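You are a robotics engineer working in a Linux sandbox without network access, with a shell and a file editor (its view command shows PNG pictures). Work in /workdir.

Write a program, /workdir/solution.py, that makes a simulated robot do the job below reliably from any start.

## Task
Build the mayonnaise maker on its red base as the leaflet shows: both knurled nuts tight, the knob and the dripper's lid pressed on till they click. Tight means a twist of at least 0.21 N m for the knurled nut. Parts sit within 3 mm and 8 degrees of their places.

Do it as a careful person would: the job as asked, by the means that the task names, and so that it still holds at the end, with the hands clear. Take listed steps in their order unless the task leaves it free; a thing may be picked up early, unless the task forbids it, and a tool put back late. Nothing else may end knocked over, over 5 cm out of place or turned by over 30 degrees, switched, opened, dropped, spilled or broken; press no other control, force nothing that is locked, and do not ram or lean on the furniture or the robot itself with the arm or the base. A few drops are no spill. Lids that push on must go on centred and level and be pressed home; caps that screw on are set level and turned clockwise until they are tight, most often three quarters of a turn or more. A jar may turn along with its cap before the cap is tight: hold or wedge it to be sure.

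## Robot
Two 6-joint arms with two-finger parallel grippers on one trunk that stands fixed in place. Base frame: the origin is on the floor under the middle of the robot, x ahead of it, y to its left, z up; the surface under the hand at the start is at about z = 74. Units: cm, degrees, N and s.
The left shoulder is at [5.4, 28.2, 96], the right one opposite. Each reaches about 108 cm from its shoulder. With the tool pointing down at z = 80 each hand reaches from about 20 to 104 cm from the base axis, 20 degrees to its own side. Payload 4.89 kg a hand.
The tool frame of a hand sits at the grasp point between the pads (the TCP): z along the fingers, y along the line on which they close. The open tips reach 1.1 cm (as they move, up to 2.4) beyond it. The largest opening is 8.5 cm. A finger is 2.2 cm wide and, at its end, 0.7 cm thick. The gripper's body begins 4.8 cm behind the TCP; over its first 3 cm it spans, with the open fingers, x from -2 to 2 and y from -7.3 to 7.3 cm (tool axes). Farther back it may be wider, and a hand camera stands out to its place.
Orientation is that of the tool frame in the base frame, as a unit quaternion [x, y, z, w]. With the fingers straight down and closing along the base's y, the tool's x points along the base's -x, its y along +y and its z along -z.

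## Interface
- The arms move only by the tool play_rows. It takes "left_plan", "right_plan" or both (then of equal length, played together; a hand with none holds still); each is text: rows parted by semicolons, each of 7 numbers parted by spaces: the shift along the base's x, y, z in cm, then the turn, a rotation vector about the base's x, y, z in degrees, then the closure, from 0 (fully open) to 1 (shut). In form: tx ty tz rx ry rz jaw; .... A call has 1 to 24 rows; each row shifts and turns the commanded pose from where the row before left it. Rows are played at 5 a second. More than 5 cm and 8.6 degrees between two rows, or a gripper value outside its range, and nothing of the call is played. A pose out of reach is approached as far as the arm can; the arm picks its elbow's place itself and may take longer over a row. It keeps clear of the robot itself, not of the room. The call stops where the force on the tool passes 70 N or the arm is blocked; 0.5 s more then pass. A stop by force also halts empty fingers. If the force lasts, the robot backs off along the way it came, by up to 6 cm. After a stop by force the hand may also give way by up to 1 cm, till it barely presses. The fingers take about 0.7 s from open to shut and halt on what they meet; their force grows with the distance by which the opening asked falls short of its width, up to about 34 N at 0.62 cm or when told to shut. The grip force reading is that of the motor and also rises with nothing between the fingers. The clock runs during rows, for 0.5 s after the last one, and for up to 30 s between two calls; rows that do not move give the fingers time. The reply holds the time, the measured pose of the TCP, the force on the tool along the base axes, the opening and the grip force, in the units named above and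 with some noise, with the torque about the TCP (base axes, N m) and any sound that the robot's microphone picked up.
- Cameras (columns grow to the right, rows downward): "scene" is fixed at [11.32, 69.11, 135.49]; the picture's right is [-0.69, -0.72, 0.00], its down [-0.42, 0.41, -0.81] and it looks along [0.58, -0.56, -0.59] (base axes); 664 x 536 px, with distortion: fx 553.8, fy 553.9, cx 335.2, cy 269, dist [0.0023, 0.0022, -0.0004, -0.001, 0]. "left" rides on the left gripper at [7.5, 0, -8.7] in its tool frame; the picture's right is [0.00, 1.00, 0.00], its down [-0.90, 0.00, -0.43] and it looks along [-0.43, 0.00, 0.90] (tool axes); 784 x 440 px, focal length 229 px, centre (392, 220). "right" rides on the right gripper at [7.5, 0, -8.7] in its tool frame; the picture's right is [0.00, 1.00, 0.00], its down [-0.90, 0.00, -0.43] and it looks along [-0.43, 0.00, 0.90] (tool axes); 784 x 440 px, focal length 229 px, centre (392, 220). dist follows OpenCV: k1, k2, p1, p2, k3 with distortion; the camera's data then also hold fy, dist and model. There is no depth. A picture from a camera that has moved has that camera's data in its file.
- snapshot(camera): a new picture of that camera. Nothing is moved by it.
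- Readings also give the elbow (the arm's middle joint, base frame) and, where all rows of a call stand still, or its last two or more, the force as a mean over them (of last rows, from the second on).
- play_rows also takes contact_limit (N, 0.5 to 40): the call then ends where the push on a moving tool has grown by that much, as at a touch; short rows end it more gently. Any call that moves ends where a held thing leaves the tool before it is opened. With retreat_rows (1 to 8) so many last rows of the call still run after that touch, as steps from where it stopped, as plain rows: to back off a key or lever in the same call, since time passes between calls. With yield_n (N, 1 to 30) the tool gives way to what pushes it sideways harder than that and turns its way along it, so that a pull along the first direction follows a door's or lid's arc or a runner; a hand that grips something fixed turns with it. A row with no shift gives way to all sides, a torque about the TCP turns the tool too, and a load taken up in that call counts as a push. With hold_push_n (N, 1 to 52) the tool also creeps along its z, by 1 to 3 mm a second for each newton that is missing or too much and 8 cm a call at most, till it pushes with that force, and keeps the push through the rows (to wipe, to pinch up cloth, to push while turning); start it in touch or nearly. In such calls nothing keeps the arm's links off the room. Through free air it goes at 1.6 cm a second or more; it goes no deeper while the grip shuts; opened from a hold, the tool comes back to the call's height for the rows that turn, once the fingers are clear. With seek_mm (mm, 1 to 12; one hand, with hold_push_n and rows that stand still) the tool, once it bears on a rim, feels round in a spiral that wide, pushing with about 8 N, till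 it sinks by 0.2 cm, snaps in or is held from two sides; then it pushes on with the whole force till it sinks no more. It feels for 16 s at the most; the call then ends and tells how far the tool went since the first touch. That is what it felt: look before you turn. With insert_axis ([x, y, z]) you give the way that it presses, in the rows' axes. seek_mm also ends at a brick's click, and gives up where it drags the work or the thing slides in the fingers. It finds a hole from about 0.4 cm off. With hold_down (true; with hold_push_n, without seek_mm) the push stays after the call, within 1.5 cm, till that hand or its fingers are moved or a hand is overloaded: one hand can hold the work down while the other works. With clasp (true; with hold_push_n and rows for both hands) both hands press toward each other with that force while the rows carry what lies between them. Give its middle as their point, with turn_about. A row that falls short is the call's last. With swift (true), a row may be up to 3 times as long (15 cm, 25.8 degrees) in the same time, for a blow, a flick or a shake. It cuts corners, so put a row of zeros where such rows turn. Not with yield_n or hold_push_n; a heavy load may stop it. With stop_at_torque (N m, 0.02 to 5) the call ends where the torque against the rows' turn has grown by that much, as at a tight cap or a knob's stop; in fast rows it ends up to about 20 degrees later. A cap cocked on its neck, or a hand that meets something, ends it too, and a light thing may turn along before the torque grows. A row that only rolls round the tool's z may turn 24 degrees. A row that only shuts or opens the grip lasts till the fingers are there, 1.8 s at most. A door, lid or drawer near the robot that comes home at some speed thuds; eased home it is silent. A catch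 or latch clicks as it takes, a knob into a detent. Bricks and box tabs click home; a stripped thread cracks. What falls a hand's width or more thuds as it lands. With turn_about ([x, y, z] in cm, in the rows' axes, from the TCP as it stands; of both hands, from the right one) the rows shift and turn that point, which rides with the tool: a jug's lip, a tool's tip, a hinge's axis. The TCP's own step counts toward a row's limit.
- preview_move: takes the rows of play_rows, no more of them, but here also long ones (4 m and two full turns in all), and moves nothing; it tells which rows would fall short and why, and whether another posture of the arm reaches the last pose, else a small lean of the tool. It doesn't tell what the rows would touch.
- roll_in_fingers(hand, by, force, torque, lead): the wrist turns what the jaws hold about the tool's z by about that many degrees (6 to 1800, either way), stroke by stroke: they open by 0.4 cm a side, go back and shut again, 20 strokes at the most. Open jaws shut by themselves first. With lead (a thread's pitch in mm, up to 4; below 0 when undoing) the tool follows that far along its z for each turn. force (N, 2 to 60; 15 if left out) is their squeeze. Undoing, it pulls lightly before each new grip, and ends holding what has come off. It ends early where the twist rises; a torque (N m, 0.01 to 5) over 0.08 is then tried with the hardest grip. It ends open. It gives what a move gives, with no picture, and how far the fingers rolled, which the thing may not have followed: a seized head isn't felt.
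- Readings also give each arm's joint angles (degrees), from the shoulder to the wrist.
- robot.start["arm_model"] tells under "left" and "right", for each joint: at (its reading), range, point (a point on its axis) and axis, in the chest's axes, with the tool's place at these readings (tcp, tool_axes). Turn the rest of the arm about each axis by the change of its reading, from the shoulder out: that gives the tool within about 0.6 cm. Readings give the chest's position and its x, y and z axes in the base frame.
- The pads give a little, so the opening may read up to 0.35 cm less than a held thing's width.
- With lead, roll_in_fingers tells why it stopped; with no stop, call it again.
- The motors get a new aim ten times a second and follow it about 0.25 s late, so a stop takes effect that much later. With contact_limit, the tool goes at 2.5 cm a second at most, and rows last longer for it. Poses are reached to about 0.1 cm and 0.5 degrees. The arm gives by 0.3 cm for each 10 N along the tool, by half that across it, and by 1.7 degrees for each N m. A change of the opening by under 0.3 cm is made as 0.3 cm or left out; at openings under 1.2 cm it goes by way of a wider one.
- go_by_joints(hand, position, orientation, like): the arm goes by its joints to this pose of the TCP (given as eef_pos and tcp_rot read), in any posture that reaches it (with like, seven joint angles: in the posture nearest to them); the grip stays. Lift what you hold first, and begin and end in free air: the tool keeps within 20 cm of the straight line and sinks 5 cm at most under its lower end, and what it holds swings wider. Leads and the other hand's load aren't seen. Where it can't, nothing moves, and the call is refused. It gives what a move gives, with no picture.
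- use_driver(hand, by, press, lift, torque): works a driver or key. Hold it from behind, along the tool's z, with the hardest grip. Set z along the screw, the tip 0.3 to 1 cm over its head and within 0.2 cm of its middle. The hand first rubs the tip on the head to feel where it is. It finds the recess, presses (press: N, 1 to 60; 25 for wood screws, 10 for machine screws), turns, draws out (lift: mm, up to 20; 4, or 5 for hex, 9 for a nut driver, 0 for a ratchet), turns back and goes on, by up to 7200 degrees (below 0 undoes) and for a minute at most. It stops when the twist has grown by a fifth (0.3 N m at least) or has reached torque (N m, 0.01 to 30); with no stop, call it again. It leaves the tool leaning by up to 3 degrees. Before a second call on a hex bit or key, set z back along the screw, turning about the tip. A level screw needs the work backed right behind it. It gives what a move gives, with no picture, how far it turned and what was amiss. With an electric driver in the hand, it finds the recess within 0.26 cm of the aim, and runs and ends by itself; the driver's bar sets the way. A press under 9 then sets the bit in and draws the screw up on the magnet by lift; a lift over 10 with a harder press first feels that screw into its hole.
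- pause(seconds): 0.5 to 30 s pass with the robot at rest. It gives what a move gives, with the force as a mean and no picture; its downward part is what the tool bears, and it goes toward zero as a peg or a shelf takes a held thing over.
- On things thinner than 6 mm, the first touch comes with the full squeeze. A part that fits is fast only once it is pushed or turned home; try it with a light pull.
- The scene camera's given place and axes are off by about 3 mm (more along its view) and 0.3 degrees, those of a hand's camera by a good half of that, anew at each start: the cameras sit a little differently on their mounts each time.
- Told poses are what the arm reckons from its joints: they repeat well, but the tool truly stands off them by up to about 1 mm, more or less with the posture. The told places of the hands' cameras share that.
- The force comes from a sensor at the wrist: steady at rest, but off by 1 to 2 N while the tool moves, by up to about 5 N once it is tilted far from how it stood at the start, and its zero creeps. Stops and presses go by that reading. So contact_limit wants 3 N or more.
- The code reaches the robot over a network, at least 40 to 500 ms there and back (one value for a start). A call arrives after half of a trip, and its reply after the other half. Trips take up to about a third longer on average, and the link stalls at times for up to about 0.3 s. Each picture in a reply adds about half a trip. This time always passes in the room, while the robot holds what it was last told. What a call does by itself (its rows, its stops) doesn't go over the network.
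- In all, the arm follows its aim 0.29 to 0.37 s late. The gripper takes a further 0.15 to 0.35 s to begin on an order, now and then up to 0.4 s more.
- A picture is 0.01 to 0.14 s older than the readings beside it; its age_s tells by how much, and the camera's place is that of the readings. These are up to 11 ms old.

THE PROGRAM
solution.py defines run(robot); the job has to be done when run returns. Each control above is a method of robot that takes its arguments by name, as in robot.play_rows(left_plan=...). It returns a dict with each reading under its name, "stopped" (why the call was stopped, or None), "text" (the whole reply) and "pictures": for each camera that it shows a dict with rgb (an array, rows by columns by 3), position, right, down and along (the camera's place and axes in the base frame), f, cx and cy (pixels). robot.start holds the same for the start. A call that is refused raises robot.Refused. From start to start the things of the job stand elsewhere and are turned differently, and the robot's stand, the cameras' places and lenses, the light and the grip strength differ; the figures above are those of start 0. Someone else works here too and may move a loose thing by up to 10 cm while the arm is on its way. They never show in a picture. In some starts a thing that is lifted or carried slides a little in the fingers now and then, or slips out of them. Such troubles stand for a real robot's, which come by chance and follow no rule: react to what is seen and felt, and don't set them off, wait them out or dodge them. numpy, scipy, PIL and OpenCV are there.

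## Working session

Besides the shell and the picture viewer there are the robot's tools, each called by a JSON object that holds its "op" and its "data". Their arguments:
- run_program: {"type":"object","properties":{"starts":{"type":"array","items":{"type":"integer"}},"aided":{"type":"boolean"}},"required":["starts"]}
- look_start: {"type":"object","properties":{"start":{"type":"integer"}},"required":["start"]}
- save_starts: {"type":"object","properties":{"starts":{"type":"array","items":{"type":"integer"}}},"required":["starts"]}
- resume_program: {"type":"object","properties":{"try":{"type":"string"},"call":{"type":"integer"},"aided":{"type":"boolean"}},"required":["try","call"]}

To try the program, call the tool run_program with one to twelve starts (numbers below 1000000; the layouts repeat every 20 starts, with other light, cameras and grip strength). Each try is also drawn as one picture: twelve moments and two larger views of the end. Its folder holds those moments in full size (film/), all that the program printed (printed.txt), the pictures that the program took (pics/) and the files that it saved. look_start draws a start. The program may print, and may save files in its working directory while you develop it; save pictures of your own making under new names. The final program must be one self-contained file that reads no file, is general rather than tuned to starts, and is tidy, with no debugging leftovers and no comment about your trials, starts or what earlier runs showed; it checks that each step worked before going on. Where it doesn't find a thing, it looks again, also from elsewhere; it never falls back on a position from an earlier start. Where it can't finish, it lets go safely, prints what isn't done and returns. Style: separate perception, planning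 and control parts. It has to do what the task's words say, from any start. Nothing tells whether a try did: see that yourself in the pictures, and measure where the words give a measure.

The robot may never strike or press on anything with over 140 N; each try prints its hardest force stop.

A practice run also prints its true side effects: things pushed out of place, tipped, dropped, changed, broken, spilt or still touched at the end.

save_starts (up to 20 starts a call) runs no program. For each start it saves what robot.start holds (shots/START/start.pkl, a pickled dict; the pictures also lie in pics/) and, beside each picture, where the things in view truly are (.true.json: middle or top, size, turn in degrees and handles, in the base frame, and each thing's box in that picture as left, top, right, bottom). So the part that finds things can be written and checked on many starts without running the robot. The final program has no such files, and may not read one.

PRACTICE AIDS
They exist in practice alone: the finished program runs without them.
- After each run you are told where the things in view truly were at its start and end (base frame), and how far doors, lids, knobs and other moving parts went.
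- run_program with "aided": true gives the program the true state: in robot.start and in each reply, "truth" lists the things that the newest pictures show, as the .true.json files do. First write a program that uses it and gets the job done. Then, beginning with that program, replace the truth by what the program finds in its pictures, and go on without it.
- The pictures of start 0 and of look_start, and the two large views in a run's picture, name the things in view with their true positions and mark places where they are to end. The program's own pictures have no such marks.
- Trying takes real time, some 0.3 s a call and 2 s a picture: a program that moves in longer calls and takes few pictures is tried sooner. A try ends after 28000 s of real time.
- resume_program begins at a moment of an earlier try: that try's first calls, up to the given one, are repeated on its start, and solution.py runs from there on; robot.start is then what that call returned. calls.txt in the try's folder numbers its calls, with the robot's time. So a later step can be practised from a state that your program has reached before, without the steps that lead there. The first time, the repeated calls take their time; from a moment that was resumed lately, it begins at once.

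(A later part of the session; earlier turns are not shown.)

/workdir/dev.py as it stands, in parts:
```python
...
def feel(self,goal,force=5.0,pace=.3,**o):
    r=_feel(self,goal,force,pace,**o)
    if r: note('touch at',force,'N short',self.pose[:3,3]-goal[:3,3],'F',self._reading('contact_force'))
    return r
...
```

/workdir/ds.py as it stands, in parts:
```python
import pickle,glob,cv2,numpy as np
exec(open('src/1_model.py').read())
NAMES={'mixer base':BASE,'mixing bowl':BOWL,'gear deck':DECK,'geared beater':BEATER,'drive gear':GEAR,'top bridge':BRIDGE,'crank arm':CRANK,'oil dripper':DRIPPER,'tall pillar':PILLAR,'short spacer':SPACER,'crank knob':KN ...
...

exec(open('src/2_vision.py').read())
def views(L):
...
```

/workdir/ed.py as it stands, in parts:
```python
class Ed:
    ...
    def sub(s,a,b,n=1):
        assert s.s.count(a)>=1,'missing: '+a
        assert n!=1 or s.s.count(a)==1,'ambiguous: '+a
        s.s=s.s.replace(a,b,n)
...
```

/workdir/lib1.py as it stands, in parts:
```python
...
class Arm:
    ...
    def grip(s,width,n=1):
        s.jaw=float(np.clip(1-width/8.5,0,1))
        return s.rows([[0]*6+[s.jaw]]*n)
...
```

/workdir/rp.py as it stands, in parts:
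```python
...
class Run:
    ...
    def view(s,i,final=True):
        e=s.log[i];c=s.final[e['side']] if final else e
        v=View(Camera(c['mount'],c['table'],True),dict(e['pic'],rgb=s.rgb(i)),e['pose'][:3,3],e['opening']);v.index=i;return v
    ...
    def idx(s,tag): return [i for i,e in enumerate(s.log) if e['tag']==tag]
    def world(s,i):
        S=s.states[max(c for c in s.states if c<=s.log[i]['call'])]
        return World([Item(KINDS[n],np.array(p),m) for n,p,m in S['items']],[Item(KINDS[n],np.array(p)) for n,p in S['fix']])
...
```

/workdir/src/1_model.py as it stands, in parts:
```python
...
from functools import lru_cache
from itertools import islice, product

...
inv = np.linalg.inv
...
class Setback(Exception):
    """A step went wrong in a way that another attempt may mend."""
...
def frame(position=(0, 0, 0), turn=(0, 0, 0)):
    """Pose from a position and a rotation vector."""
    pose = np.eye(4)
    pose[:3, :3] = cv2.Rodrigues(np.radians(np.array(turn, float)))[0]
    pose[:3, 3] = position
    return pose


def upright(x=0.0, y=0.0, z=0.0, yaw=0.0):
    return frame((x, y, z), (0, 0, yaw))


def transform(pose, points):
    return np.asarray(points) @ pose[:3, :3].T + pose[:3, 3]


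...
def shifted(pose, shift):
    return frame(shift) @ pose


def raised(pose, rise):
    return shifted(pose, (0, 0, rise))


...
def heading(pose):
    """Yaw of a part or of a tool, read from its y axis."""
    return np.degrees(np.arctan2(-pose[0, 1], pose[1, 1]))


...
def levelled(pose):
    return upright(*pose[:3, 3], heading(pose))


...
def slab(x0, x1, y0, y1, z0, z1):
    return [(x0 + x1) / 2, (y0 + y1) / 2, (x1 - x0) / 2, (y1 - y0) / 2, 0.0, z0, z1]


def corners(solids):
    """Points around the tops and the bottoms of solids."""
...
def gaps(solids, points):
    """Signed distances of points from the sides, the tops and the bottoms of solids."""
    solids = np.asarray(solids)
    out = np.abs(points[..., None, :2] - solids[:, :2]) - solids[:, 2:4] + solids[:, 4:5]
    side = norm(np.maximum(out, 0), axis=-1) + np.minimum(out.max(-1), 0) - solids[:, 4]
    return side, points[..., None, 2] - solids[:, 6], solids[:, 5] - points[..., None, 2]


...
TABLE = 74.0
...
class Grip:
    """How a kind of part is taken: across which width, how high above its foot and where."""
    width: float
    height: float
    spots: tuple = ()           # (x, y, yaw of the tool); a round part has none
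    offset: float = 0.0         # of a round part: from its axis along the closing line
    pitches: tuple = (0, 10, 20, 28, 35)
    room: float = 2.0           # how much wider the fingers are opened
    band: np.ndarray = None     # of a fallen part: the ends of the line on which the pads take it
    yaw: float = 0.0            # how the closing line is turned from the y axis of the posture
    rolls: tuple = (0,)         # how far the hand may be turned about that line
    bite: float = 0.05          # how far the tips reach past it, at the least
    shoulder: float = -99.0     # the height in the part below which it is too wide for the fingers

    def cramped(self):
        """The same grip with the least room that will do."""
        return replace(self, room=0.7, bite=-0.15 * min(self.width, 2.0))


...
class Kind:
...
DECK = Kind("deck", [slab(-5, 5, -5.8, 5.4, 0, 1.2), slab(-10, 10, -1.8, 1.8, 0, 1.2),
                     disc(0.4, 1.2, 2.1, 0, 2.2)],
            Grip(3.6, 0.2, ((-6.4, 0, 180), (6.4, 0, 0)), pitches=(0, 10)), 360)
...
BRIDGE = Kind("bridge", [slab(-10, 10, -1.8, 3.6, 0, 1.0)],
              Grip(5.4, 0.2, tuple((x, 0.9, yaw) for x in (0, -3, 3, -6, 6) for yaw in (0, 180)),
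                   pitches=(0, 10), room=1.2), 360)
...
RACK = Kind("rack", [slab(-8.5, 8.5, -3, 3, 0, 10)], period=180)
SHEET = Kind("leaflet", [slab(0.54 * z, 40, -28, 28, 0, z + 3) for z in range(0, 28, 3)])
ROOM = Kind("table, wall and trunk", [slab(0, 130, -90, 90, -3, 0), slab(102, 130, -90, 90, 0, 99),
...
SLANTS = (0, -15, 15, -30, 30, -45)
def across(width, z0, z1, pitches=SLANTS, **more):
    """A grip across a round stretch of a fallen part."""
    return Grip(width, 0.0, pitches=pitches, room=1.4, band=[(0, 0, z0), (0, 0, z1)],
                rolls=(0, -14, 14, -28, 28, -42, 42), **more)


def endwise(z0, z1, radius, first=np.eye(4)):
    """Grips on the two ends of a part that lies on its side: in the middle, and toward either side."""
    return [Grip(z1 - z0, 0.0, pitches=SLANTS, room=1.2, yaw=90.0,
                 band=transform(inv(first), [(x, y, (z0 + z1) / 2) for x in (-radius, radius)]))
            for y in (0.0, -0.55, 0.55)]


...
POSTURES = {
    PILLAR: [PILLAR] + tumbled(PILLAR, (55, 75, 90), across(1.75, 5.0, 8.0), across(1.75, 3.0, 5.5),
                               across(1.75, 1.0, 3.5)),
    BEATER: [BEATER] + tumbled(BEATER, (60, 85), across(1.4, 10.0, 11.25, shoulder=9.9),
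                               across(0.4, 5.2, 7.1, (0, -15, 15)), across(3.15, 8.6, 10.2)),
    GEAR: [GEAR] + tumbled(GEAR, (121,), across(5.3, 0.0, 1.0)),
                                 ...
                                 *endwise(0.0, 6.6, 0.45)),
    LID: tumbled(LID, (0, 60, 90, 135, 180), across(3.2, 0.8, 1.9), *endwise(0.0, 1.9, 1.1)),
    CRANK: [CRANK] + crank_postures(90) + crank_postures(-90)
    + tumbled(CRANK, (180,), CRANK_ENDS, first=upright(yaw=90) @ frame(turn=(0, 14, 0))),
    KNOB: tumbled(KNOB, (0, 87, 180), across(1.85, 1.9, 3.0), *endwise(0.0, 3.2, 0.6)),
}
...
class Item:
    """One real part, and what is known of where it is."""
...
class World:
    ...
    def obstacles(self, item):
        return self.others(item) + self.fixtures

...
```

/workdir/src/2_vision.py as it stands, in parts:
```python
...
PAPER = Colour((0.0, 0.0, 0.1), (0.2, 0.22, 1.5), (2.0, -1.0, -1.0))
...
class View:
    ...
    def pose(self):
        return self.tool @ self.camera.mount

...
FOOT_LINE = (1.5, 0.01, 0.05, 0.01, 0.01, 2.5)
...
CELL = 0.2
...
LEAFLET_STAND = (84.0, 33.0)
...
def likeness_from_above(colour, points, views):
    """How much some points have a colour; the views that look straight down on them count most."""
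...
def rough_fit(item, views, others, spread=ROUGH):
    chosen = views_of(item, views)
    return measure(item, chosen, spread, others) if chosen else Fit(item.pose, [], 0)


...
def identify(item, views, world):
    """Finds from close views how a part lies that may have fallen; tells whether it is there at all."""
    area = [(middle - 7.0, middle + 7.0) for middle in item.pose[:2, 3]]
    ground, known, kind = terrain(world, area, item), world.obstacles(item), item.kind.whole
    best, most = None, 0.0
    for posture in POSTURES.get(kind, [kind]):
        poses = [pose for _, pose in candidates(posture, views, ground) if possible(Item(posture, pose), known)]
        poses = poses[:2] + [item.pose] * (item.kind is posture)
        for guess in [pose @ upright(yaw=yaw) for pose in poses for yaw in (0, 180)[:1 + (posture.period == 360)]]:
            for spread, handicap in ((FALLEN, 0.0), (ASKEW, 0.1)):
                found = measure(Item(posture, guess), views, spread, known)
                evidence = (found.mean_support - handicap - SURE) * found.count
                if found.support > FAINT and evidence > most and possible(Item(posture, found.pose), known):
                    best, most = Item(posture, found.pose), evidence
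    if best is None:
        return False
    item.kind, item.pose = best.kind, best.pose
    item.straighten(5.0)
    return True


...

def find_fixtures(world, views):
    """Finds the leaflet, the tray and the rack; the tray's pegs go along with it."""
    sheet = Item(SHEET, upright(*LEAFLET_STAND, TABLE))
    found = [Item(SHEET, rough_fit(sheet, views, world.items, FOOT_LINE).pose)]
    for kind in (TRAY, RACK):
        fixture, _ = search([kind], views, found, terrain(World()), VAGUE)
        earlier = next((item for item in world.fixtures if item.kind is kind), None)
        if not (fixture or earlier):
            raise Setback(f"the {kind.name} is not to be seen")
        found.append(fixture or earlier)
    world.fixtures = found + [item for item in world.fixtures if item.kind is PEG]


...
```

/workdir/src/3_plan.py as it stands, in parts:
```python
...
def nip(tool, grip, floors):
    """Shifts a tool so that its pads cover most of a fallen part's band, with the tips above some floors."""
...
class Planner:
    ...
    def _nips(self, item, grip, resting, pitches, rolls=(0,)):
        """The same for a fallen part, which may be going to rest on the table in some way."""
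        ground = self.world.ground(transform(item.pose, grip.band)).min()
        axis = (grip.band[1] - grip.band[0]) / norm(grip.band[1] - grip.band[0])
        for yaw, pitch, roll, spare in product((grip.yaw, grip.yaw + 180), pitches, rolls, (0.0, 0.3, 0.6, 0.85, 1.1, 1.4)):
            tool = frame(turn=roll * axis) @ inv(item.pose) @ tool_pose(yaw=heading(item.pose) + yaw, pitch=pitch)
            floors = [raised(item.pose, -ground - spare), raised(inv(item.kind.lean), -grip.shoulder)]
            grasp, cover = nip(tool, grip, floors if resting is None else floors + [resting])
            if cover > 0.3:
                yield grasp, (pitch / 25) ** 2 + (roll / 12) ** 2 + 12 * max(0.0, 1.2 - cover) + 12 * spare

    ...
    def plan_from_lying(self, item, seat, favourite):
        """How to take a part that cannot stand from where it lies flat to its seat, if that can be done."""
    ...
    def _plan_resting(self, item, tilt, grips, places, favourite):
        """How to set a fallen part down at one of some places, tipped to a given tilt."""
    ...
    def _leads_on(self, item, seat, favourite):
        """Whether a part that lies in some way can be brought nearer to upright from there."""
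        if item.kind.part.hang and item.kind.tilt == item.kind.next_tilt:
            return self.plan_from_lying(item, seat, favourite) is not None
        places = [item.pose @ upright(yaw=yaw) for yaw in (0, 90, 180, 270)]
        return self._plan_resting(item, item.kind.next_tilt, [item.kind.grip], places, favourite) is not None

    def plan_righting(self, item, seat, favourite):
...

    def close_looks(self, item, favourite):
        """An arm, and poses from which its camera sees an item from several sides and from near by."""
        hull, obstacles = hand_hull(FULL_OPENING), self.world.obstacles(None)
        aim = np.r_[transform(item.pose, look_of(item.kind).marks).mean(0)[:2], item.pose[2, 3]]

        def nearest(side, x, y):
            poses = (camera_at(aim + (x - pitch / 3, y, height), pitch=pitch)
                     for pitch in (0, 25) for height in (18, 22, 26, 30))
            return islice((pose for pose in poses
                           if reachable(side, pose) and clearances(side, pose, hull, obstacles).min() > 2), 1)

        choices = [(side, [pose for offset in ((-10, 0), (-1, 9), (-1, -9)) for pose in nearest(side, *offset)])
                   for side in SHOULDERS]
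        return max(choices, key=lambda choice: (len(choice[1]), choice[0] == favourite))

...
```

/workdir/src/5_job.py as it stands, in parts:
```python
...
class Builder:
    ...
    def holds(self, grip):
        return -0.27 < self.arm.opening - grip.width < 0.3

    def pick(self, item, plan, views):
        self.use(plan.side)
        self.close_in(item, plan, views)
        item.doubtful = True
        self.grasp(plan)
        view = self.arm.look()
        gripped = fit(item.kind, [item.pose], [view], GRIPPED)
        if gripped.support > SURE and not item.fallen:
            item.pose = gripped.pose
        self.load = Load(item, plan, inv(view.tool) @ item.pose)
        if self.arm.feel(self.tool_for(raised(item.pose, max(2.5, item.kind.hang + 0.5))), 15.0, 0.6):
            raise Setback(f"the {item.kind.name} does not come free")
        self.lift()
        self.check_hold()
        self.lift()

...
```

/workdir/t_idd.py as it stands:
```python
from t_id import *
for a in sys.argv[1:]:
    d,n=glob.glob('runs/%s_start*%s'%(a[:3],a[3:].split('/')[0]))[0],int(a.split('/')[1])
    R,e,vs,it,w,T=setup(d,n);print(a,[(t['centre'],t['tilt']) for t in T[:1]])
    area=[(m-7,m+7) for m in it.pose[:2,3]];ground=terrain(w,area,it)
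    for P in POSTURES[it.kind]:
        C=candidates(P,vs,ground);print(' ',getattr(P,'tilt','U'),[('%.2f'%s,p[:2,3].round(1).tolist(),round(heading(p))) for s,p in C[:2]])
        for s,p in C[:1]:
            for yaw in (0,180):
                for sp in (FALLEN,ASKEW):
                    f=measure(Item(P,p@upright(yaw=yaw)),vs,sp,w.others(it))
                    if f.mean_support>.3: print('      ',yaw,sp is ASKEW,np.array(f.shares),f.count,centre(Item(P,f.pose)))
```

View /workdir/v/a.png

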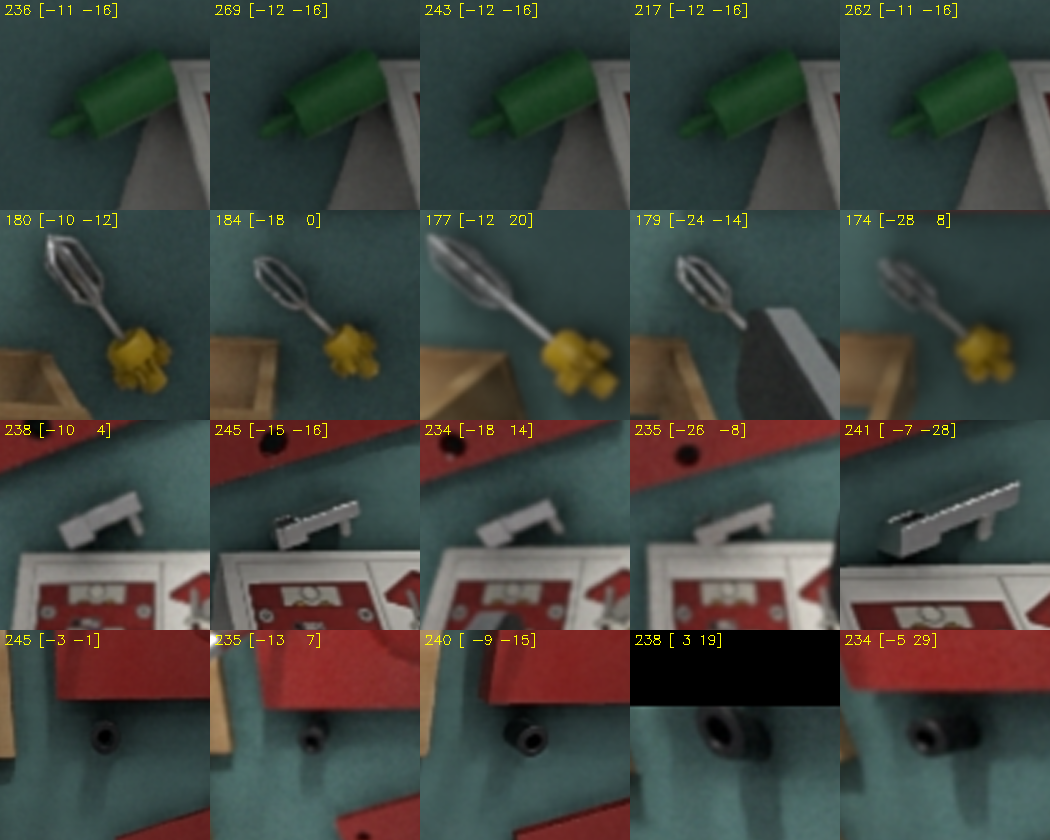

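```bash
cd /workdir && export OMP_NUM_THREADS=1 && cat > t_leaf.py <<'E'
from rp import *
for d in sorted(glob.glob('runs/02[56]_*')):
    R=Run(d);vs=[R.view(i) for i in R.idx('survey')[:6]];pose=rough_fit(Item(SHEET,upright(*LEAFLET_STAND,TABLE)),vs,[],FOOT_LINE).pose
    ys=np.arange(-40,40,CELL);p=likeness_from_above(PAPER,transform(pose,np.c_[np.full(len(ys),.25),ys,np.full(len(ys),.5)]),vs)
    c=np.cumsum(p-.35);j=c.argmax();i=c[:j].argmin();print(d[-2:],pose[:2,3].round(1),round(heading(pose),1),'%.1f %.1f w %.1f'%(ys[i],ys[j],ys[j]-ys[i]),'in %.2f out %.2f'%(p[i:j].mean(),np.r_[p[:i],p[j:]].mean()),end=' | ')
E
python3 t_leaf.py; echo; timeout 500 python3 t_id.py 'runs/026_start89' 'runs/026_start85' 'runs/026_start8[268]' | cut -c1-150
```

```text
02682/3 pillar true None got 1 [0.84 0.89 0.86] n156 err None 1s
02682/4 lid true None got 0 [0.79 0.84 0.86] n171 err None 3s
02682/5 nut true None got 178 [0.6  0.5  0.58] n314 err None 3s
02682/6 nut true None got 91 [0.82 0.51 0.47] n258 err None 3s
02682/7 nut true None got 0 [0.97 0.92 0.91] n207 err None 3s
02682/8 crank true None got 93 [0.64 0.77 0.76] n318 err None 10s
02682/9 crank true None got 90 [0.67 0.55 0.62] n342 err None 8s
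02682/10 crank true None got 90 [0.61 0.77 0.53] n335 err None 9s
02682/11 crank true None got 65 [0.62 0.34 0.61] n329 err None 9s
02682/12 crank true None got 0 [0.94 0.95 0.91] n431 err None 8s
02682/13 spacer true None got 91 [0.95 0.84 0.94] n193 err None 2s
02682/14 spacer true None got 0 [0.82 0.81 0.91] n96 err None 1s
02685/6 spacer true None got 0 [0.95 0.9  0.95] n96 err None 1s
02685/7 knob true None got 87 [0.82 0.68 0.79] n209 err None 1s
02685/8 knob true None got 87 [0.89 0.77 0.79] n213 err None 1s
02685/9 knob true None got 0 [0.95 0.87 0.92] n95 err None 1s
02685/10 pillar true None got 75 [0.67 0.66 0.48] n435 err None 5s
02688/3 pillar true None got 90 [0.8  0.56 0.64] n430 err None 5s
02688/4 pillar true None got 90 [0.8  0.66 0.64] n433 err None 5s
02688/9 pillar true None got 90 [0.8  0.56 0.57] n433 err None 4s
02688/10 spacer true None got 0 [0.97 0.84 0.84] n96 err None 1s
02688/11 nut true None got 0 [0.95 0.97 0.96] n207 err None 3s
02688/12 crank true None got 0 [0.82 0.91 0.83] n449 err None 8s
02689/14 spacer true 0 NONE at [-0.02  0.03  1.23] 2s
02689/15 spacer true None got 90 [0.26 0.48 0.54] n198 err None 2s
42 of 67Traceback (most recent call last):
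  File "/workdir/t_leaf.py", line 4, in <module>
    ys=np.arange(-40,40,CELL);p=likeness_from_above(PAPER,transform(pose,np.c_[np.full(len(ys),.25),ys,np.full(len(ys),.5)]),vs)
                                ~~~~~~~~~~~~~~~~~~~^^^^^^^^^^^^^^^^^^^^^^^^^^^^^^^^^^^^^^^^^^^^^^^^^^^^^^^^^^^^^^^^^^^^^^^^^^^^^
  File "<string>", line 492, in likeness_from_above
  File "<string>", line 245, in sample
cv2.error: OpenCV(4.12.0) /io/opencv/modules/imgproc/src/imgwarp.cpp:1821: error: (-215:Assertion failed) ((map1.type() == CV_32FC2 || map1.type() == CV_16SC2) && map2.empty()) || (map1.type() == CV_32FC1 && map2.type() == CV_32FC1) in function 'remap'
```

```bash
cd /workdir && grep -h -B6 "closed to 1" runs/026_start86/notes.txt runs/026_start88/notes.txt | grep -v "set_aside\|stock\|examine\|find_part\|--" | cut -c10-175 | awk 'NR<=5||(NR>15&&NR<=20)'; echo; grep -h -B4 "crank is not where" runs/026_start82/notes.txt runs/026_start91/notes.txt runs/026_start88/notes.txt| grep -v "stock" | cut -c10-175; echo; grep -h "close_in knob\|identify knob" runs/026_start92/notes.txt | cut -c10-150;  grep -h -B4 "lid is not where\|met something" runs/026_start93/notes.txt | cut -c10-170
```

```text
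450    identify pillar [126, 127, 128] True 90 at [ 68.52 -27.55  74.98] tilt 90 err [0.02 0.05 0.18] true tilt 90
450   close_in pillar right pitch -0 yaw -3 -> pitch 0 yaw 0 cost 17.0 to [ 60. -36.  74.]
455    fit pillar 90 STRAYED [129] [0.62] 141 moved [ 0.08 -0.01 -0.08] [0.  0.4 0.1] at [ 68.61 -27.56  74.91] tilt 91 err [0.11 0.04 0.11] true tilt 90
457    fit pillar 90 STRAYED [129, 130] [0.62 0.35] 292 moved [0.02 0.   0.  ] [-0.   0.3  0.1] at [ 68.64 -27.55  74.91] tilt 91 err [0.14 0.05 0.11] true tilt 90
460   SETBACK the fingers closed to 1.37 cm, not to 1.75 cm
216    identify pillar [66, 67, 68] True 90 at [ 63.44 -25.67  74.89] tilt 90
216   close_in pillar right pitch 0 yaw -7 -> pitch -0 yaw 0 cost 18.9 to [ 52. -28.  74.]
221    fit pillar 90 STRAYED [69] [0.62] 147 moved [ 0.02 -0.01 -0.05] [0.  0.2 0. ] at [ 63.46 -25.69  74.84] tilt 90
223    fit pillar 90 STRAYED [69, 70] [0.61 0.43] 292 moved [0.01 0.01 0.01] [-0.   0.1  0.2] at [ 63.47 -25.67  74.85] tilt 90
226   SETBACK the fingers closed to 1.40 cm, not to 1.75 cm

440    identify crank [136, 137, 138] True 90 at [55.78  4.57 75.1 ] tilt 83
440  set_aside
440   close_in crank right pitch 29 yaw -9 -> pitch -54 yaw -39 cost 25.4 to [ 52.  -20.   75.2]
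445    fit crank 90 STRAYED [139] [0.06] 110 moved [-0.3   0.12  0.  ] [ 0.  -0.   0.9] at [55.48  4.69 75.1 ] tilt 83
445    SETBACK the crank is not where it was

286    identify crank [82, 83, 84] True 90 at [58.22 24.16 74.92] tilt 90 err [ 0.02 -0.04  0.12] true tilt 90
286  set_aside
286   close_in crank left pitch 0 yaw -14 -> pitch -0 yaw -45 cost 6.1 to [ 44. -12.  74.]
290    fit crank 90 STRAYED [85] [0.01] 121 moved [ 0.27 -0.02  0.01] [-0.  -0.   0.8] at [58.49 24.14 74.93] tilt 90 err [6.19 0.14 0.13] true tilt 90
290    SETBACK the crank is not where it was

454  ===== crank
457  fit crank ROUGH [142] sup 0.92 n 148 moved [ 0.03 -0.   -0.02] [-0.   0.  -0.3] 
457  close_in crank left pitch -0 yaw -89 -> pitch 0 yaw -0 cost 3.6 to [62.85 11.8  90.  ]
461   fit crank CLOSE [142, 143] sup 0.00 n 288 moved [ 0.01 -0.01 -0.07] [-0.   0.  -0.1] 
461   SETBACK the crank is not where it was

474  close_in knob right pitch 0 yaw 15 -> pitch 0 yaw 30 cost 0.0 to [65.41 12.45 90.  ]
515    identify knob [145, 146, 147] True 87 at [59.87  0.25 74.91] tilt 87
517   close_in knob right pitch 0 yaw 62 -> pitch 0 yaw 0 cost 10.2 to [ 44. -28.  74.]
550    identify knob [153, 154, 155] True 87 at [ 44.08 -27.93  74.91] tilt 87
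550   close_in knob right pitch 0 yaw -3 -> pitch 0 yaw 0 cost 8.1 to [ 44. -28.  74.]
586    identify knob [161, 162, 163] True 87 at [ 44.05 -28.01  74.87] tilt 87
586   close_in knob right pitch 0 yaw -1 -> pitch 0 yaw -0 cost 8.4 to [ 44. -28.  74.]
620    identify knob [169, 170, 171] True 87 at [ 43.96 -28.06  74.92] tilt 85
620   close_in knob right pitch 29 yaw -90 -> pitch -56 yaw 0 cost 21.3 to [ 52.   -36.    75.55]
655    identify knob [177, 178, 179] True UPRIGHT at [ 52.95 -36.04  75.6 ] tilt 0
423   fit spacer ROUGH [131] sup 0.94 n 32 moved [ 0.08  0.05 -0.01] [ 0. -0.  0.] err [ 0.05  0.04 -0.01] 0.0 tilt 0
423   close_in spacer left pitch 0 yaw 33 -> pitch 0 yaw -52 cost 7.4 to [62.06  2.94 86.01]
427    fit spacer CLOSE [131, 132] sup 0.90 n 64 moved [-0.01  0.01 -0.07] [ 0. -0. -0.] err [ 0.04  0.05 -0.08] 0.0 tilt 0
430    touch at 6.0 N short [ 0.11 -0.09  0.43] F [ 0.2  0.4 -1.9]
430    SETBACK the hand met something on its way to the spacer

733  ===== 13 lid
736   fit lid ROUGH [224] sup 0.99 n 57 moved [ 0.01  0.   -0.  ] [-0. -0. -0.] err [-0.04  0.01  0.1 ] 0.0 tilt 0
736   close_in lid left pitch 0 yaw 0 -> pitch 0 yaw -22 cost 0.2 to [56.51 10.81 89.85]
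740    fit lid CLOSE [224, 225] sup 0.00 n 114 moved [ 0.   -0.   -0.02] [-0. -0.  0.] err [0.36 9.31 0.08] 0.0 tilt 0
740    SETBACK the lid is not where it was
```

```bash
cd /workdir && export OMP_NUM_THREADS=1 && sed -i 's/np.full(len(ys),.5)\]),vs)/np.full(len(ys),.5)])[None],vs)[0]/' t_leaf.py && python3 t_leaf.py; echo; python3 t_idd.py 02689/14 2>&1 | cut -c1-140 | head -20; grep -A9 "INJECTED DROP spacer" runs/026_start89/notes.txt | grep -v stock | cut -c10-140;  grep -A9 "INJECTED DROP lid" runs/026_start83/notes.txt | grep stock | head -1 | cut -c10-700
```

```text
70 [83.7 33. ] -3.4 -21.6 21.4 w 43.0 in 0.99 out 0.06 | 71 [84.4 33. ] -0.0 -22.4 20.4 w 42.8 in 0.99 out 0.08 | 72 [85.3 33. ] 0.9 -24.2 18.6 w 42.8 in 0.99 out 0.07 | 73 [85.2 33. ] 0.8 -16.4 26.8 w 43.2 in 0.99 out 0.05 | 74 [84.4 33. ] 1.0 -23.4 19.6 w 43.0 in 0.99 out 0.08 | 75 [83.9 33. ] -0.7 -40.0 21.0 w 61.0 in 0.82 out 0.05 | 76 [85. 33.] 2.3 -17.8 25.0 w 42.8 in 0.99 out 0.07 | 77 [83.6 33. ] 3.4 -25.6 17.2 w 42.8 in 0.99 out 0.08 | 78 [84.2 33. ] -1.3 -23.2 19.8 w 43.0 in 0.89 out 0.05 | 79 [85. 33.] 1.0 -34.2 8.6 w 42.8 in 0.99 out 0.14 | 80 [84.5 33. ] 0.2 -23.0 19.8 w 42.8 in 0.99 out 0.08 | 81 [84.2 33. ] 2.1 -21.2 21.6 w 42.8 in 0.99 out 0.04 | 82 [85.4 33. ] 0.4 -20.0 23.0 w 43.0 in 0.99 out 0.07 | 83 [83.7 33. ] -0.2 -21.4 21.4 w 42.8 in 0.99 out 0.06 | 84 [84.7 33. ] -2.3 -19.2 23.8 w 43.0 in 0.99 out 0.07 | 85 [85.2 33. ] -0.3 -23.8 19.0 w 42.8 in 0.99 out 0.07 | 86 [84.9 33. ] -1.9 -26.6 16.8 w 43.4 in 0.98 out 0.09 | 87 [85.4 33. ] 0.0 -24.0 18.8 w 42.8 in 0.99 out 0.07 | 88 [84.7 33. ] -0.7 -21.6 21.2 w 42.8 in 0.99 out 0.07 | 89 [85.1 33. ] 0.5 -21.0 22.0 w 43.0 in 0.99 out 0.07 | 90 [83.7 33. ] -3.3 -21.6 21.4 w 43.0 in 0.99 out 0.06 | 91 [84.4 33. ] 0.0 -22.4 20.4 w 42.8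 in 0.99 out 0.08 | 92 [85.5 33. ] 0.9 -24.2 18.8 w 43.0 in 0.99 out 0.07 | 93 [85.2 33. ] 0.9 -16.2 26.8 w 43.0 in 0.99 out 0.05 | 
02689/14 [([70.8, 3.2, 75.2], 0)]
  0 [('0.58', [72.6, -3.8], 0), ('0.40', [69.6, 4.8], 0)]
       0 True [0.15 0.42 0.34] 180 [72.98 -3.83 75.19]
       180 True [0.16 0.44 0.33] 180 [72.99 -3.84 75.17]
  90 [('0.51', [72.8, -3.8], 90), ('0.41', [70.2, 2.2], 10)]
       0 False [0.12 0.37 0.48] 193 [72.98 -4.01 74.92]
       0 True [0.18 0.38 0.53] 197 [73.04 -4.22 74.26]
       180 False [0.12 0.4  0.48] 195 [72.98 -4.02 74.93]
       180 True [0.15 0.37 0.53] 197 [73.03 -4.2  74.33]
682  INJECTED DROP spacer near base [71.69  6.46 74.04]
682  clear_hand
682  survey
696   find_part spacer ('UPRIGHT', array([70.82,  3.17, 73.97]))
696   examine
708    identify spacer [211, 212, 213] False UPRIGHT at [70.82  3.17 75.22] tilt 0 err [ 0.02 -0.03  0.02] true tilt 0
708   find_part spacer (90, array([ 72.79, -13.45,  75.05]))
708   examine
720    identify spacer [214, 215, 216] True 90 at [72.91 -6.94 74.81] tilt 90 err [ 3.11 -1.94 -1.59] true tilt 0
75   stock base[ 61.7  11.7  74.  -88.8] bridge[ 77.2  12.5  74.  -86.3] deck[ 59.2  36.5  74.3 -88.4] bowl[75.4 39.5 74.1  1.5] gear[50.   3.9 74.1 -9.3] beater[ 82.8 -12.5  75.2  -4.2] beater[80.2 -7.1 75.2 -3.9] dripper[ 85.2 -17.4  82.1   0. ] pillar[ 71.4 -13.6  75.3  -0. ] pillar[ 71.2 -18.6  75.3  -0. ] nut[66.8 -5.9 75.2 -0.5] nut[ 66.4 -13.9  75.2  -1.3] crank[ 52.3  -9.3  74.  -81.9] knob[ 54.6 -23.7  74.   -0. ] spacer[71.7 -8.6 75.2  0. ] spacer[72.  -3.6 75.2  0. ]
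```

```bash
cd /workdir && export OMP_NUM_THREADS=1 && python3 - <<'E'
from ed import Ed
with Ed('1_model.py') as e:
    e.sub('''    shoulder: float = -99.0     # the height in the part below which it is too wide for the fingers
''','''    between: tuple = (-99, 99)  # the heights in the part beyond which it is too wide for the fingers
    give: float = 0.27          # how much less than the width the opening may read
''')
    e.sub('shoulder=9.9','between=(9.9, 99)')
    e.sub('rolls=(0, -14, 14, -28, 28, -42, 42), **more)','rolls=(0, -14, 14, -28, 28, -42, 42), give=min(0.6, 0.6 * width), **more)')
    e.sub('pitches=SLANTS, room=1.2, yaw=90.0,','pitches=SLANTS, room=1.2, yaw=90.0, give=0.6,')
    e.sub('''across(3.2, 0.8, 1.9), *endwise(0.0, 1.9, 1.1)),''','''across(3.2, 0.8, 1.9), *endwise(0.0, 1.9, 1.1),
                 across(2.5, 0.0, 0.8, between=(-99, 0.85))),''')
    e.sub('''across(1.85, 1.9, 3.0), *endwise(0.0, 3.2, 0.6)),''','''across(1.85, 1.9, 3.0), *endwise(0.0, 3.2, 0.6), across(1.7, 0.0, 1.6)),''')
    e.sub('''SHEET = Kind("leaflet", [slab(0.54 * z, 40, -28, 28, 0, z + 3) for z in range(0, 28, 3)])''',
          '''SHEET = Kind("leaflet", [slab(0.54 * low, 40, -21.5, 21.5, 0, high)
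                         for low, high in pairwise((0, 1, 2, 3, 4.5, 6, 8, 10, 12, 15, 18, 22, 26, 30))])''')
    e.sub('from itertools import islice, product','from itertools import islice, pairwise, product')
with Ed('2_vision.py') as e:
    e.sub('''[item.pose] * (item.kind is posture)''','''[item.pose] * (posture in (item.kind, postures[0]))''')
    e.sub('''    best, most = None, 0.0
    for posture in POSTURES.get(kind, [kind]):
''','''    best, most, postures = None, 0.0, POSTURES.get(kind, [kind])
    for posture in postures:
''')
    e.sub('''def find_fixtures(world, views):
    """Finds the leaflet, the tray and the rack; the tray's pegs go along with it."""
    sheet = Item(SHEET, upright(*LEAFLET_STAND, TABLE))
    found = [Item(SHEET, rough_fit(sheet, views, world.items, FOOT_LINE).pose)]
''','''def find_leaflet(views, known):
    """Fits the line on which the leaflet stands, and finds the leaflet's white margin along it."""
    line = rough_fit(Item(SHEET, upright(*LEAFLET_STAND, TABLE)), views, known, FOOT_LINE).pose
    ys = np.arange(-45, 45, CELL)
    paper = likeness_from_above(PAPER, transform(line, [[(0.25, y, 0.5) for y in ys]]), views)[0]
    cover = np.convolve(paper - 0.35, np.ones(int(2 * SHEET.solids[0][3] / CELL)), "same")
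    return Item(SHEET, line @ upright(y=ys[cover.argmax()]))


def find_fixtures(world, views):
    """Finds the leaflet, the tray and the rack; the tray's pegs go along with it."""
    found = [find_leaflet(views, world.items)]
''')
with Ed('3_plan.py') as e:
    e.sub('''        for yaw, pitch, roll, spare in product(''','''        (low, high), in_part = grip.between, inv(item.kind.lean)
        limits = [raised(in_part, -low), frame((0, 0, high), (180, 0, 0)) @ in_part]
        limits += [] if resting is None else [resting]
        for yaw, pitch, roll, spare in product(''')
    e.sub('''            floors = [raised(item.pose, -ground - spare), raised(inv(item.kind.lean), -grip.shoulder)]
            grasp, cover = nip(tool, grip, floors if resting is None else floors + [resting])
''','''            grasp, cover = nip(tool, grip, limits + [raised(item.pose, -ground - spare)])
''')
    e.sub('''        if item.kind.part.hang and item.kind.tilt == item.kind.next_tilt:
            return self.plan_from_lying(item, seat, favourite) is not None
        places = [item.pose @ upright(yaw=yaw) for yaw in (0, 90, 180, 270)]
        return self._plan_resting(item, item.kind.next_tilt, [item.kind.grip], places, favourite) is not None
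''','''        posture, places = item.kind, [item.pose @ upright(yaw=yaw) for yaw in (0, 90, 180, 270)]
        strays = [replace(item, pose=shifted(item.pose, (stray, 0, 0)) @ upright(yaw=5 * stray)) for stray in (-1, 1)]
        if posture.part.hang and posture.tilt == posture.next_tilt:
            return all(self.plan_from_lying(stray, seat, favourite) for stray in strays)
        return all(self._plan_resting(stray, posture.next_tilt, [posture.grip], places, favourite) for stray in strays)
''')
    e.sub('''"""Whether a part that lies in some way can be brought nearer to upright from there."""''','''"""Whether a part that lies in about this pose can be brought nearer to upright from there."""''')
    e.sub('''    def close_looks(''','''    def way_out(self, item, pose):
        """The shortest level shift that brings a fallen part out from under all that overhangs it."""
        points = transform(pose @ item.kind.lean, corners(item.kind.part.solids))
        roofs = [other for other in self.world.obstacles(item) if other.kind in (RACK, DECK, BRIDGE)]

        def is_free(shift):
            spans = (gaps(roof.kind.solids, transform(inv(roof.pose), points + shift)) for roof in roofs)
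            return not any(((beside < 0.3) & (above < -1.0)).any() for beside, above, _ in spans)

        shifts = (length * (levelled(pose) @ upright(yaw=yaw))[:3, 0]
                  for length in np.arange(0.0, 9.0, 0.5) for yaw in (0, 180, 90, 270))
        return next(filter(is_free, shifts), np.zeros(3))

    def close_looks(''')
with Ed('5_job.py') as e:
    e.sub('return -0.27 < self.arm.opening','return -grip.give < self.arm.opening')
    e.sub('''            raise Setback(f"the {item.kind.name} does not come free")
''','''            raise Setback(f"the {item.kind.name} does not come free")
        if item.fallen and (shift := self.planner.way_out(item, self.held_pose)).any():
            self.arm.feel(shifted(self.arm.pose, shift), 4.0, 0.5)
''')
E
cat > t_leaf.py <<'E'
from rp import *
for d in sorted(glob.glob('runs/025_*')):
    R=Run(d);vs=[R.view(i) for i in R.idx('survey')[:6]];print(d[-2:],find_leaflet(vs,[]).pose[:2,3].round(1),end=' ')
E
python3 t_leaf.py; echo; python3 t_find.py 02687,dripper,87.4,6.1 02690,beater,85.7,2.1; python3 t_idd.py 02689/14 | head -8 | cut -c1-120
```

```text
70 [83.7 33. ] 71 [84.4 32. ] 72 [85.3 30.4] 73 [85.1 38.2] 74 [84.4 31.2] 75 [83.9 32.8] 76 [84.9 36.6] 77 [83.8 29. ] 78 [84.2 31.4] 79 [85.2 20.4] 80 [84.5 31.6] 81 [84.2 33.4] 
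02687,dripper,87.4,6.1 13 found (90, array([86.2 ,  7.84, 74.16])) 4s
02690,beater,85.7,2.1 13 found (85, array([89.31,  5.5 , 74.29])) 5s
02689/14 [([70.8, 3.2, 75.2], 0)]
  0 [('0.58', [72.6, -3.8], 0), ('0.40', [69.6, 4.8], 0)]
       0 True [0.15 0.42 0.34] 180 [72.98 -3.83 75.19]
       180 True [0.16 0.44 0.33] 180 [72.99 -3.84 75.17]
  90 [('0.51', [72.8, -3.8], 90), ('0.41', [70.2, 2.2], 10)]
       0 False [0.12 0.37 0.48] 193 [72.98 -4.01 74.92]
       0 True [0.18 0.38 0.53] 197 [73.04 -4.22 74.26]
       180 False [0.12 0.4  0.48] 195 [72.98 -4.02 74.93]
```

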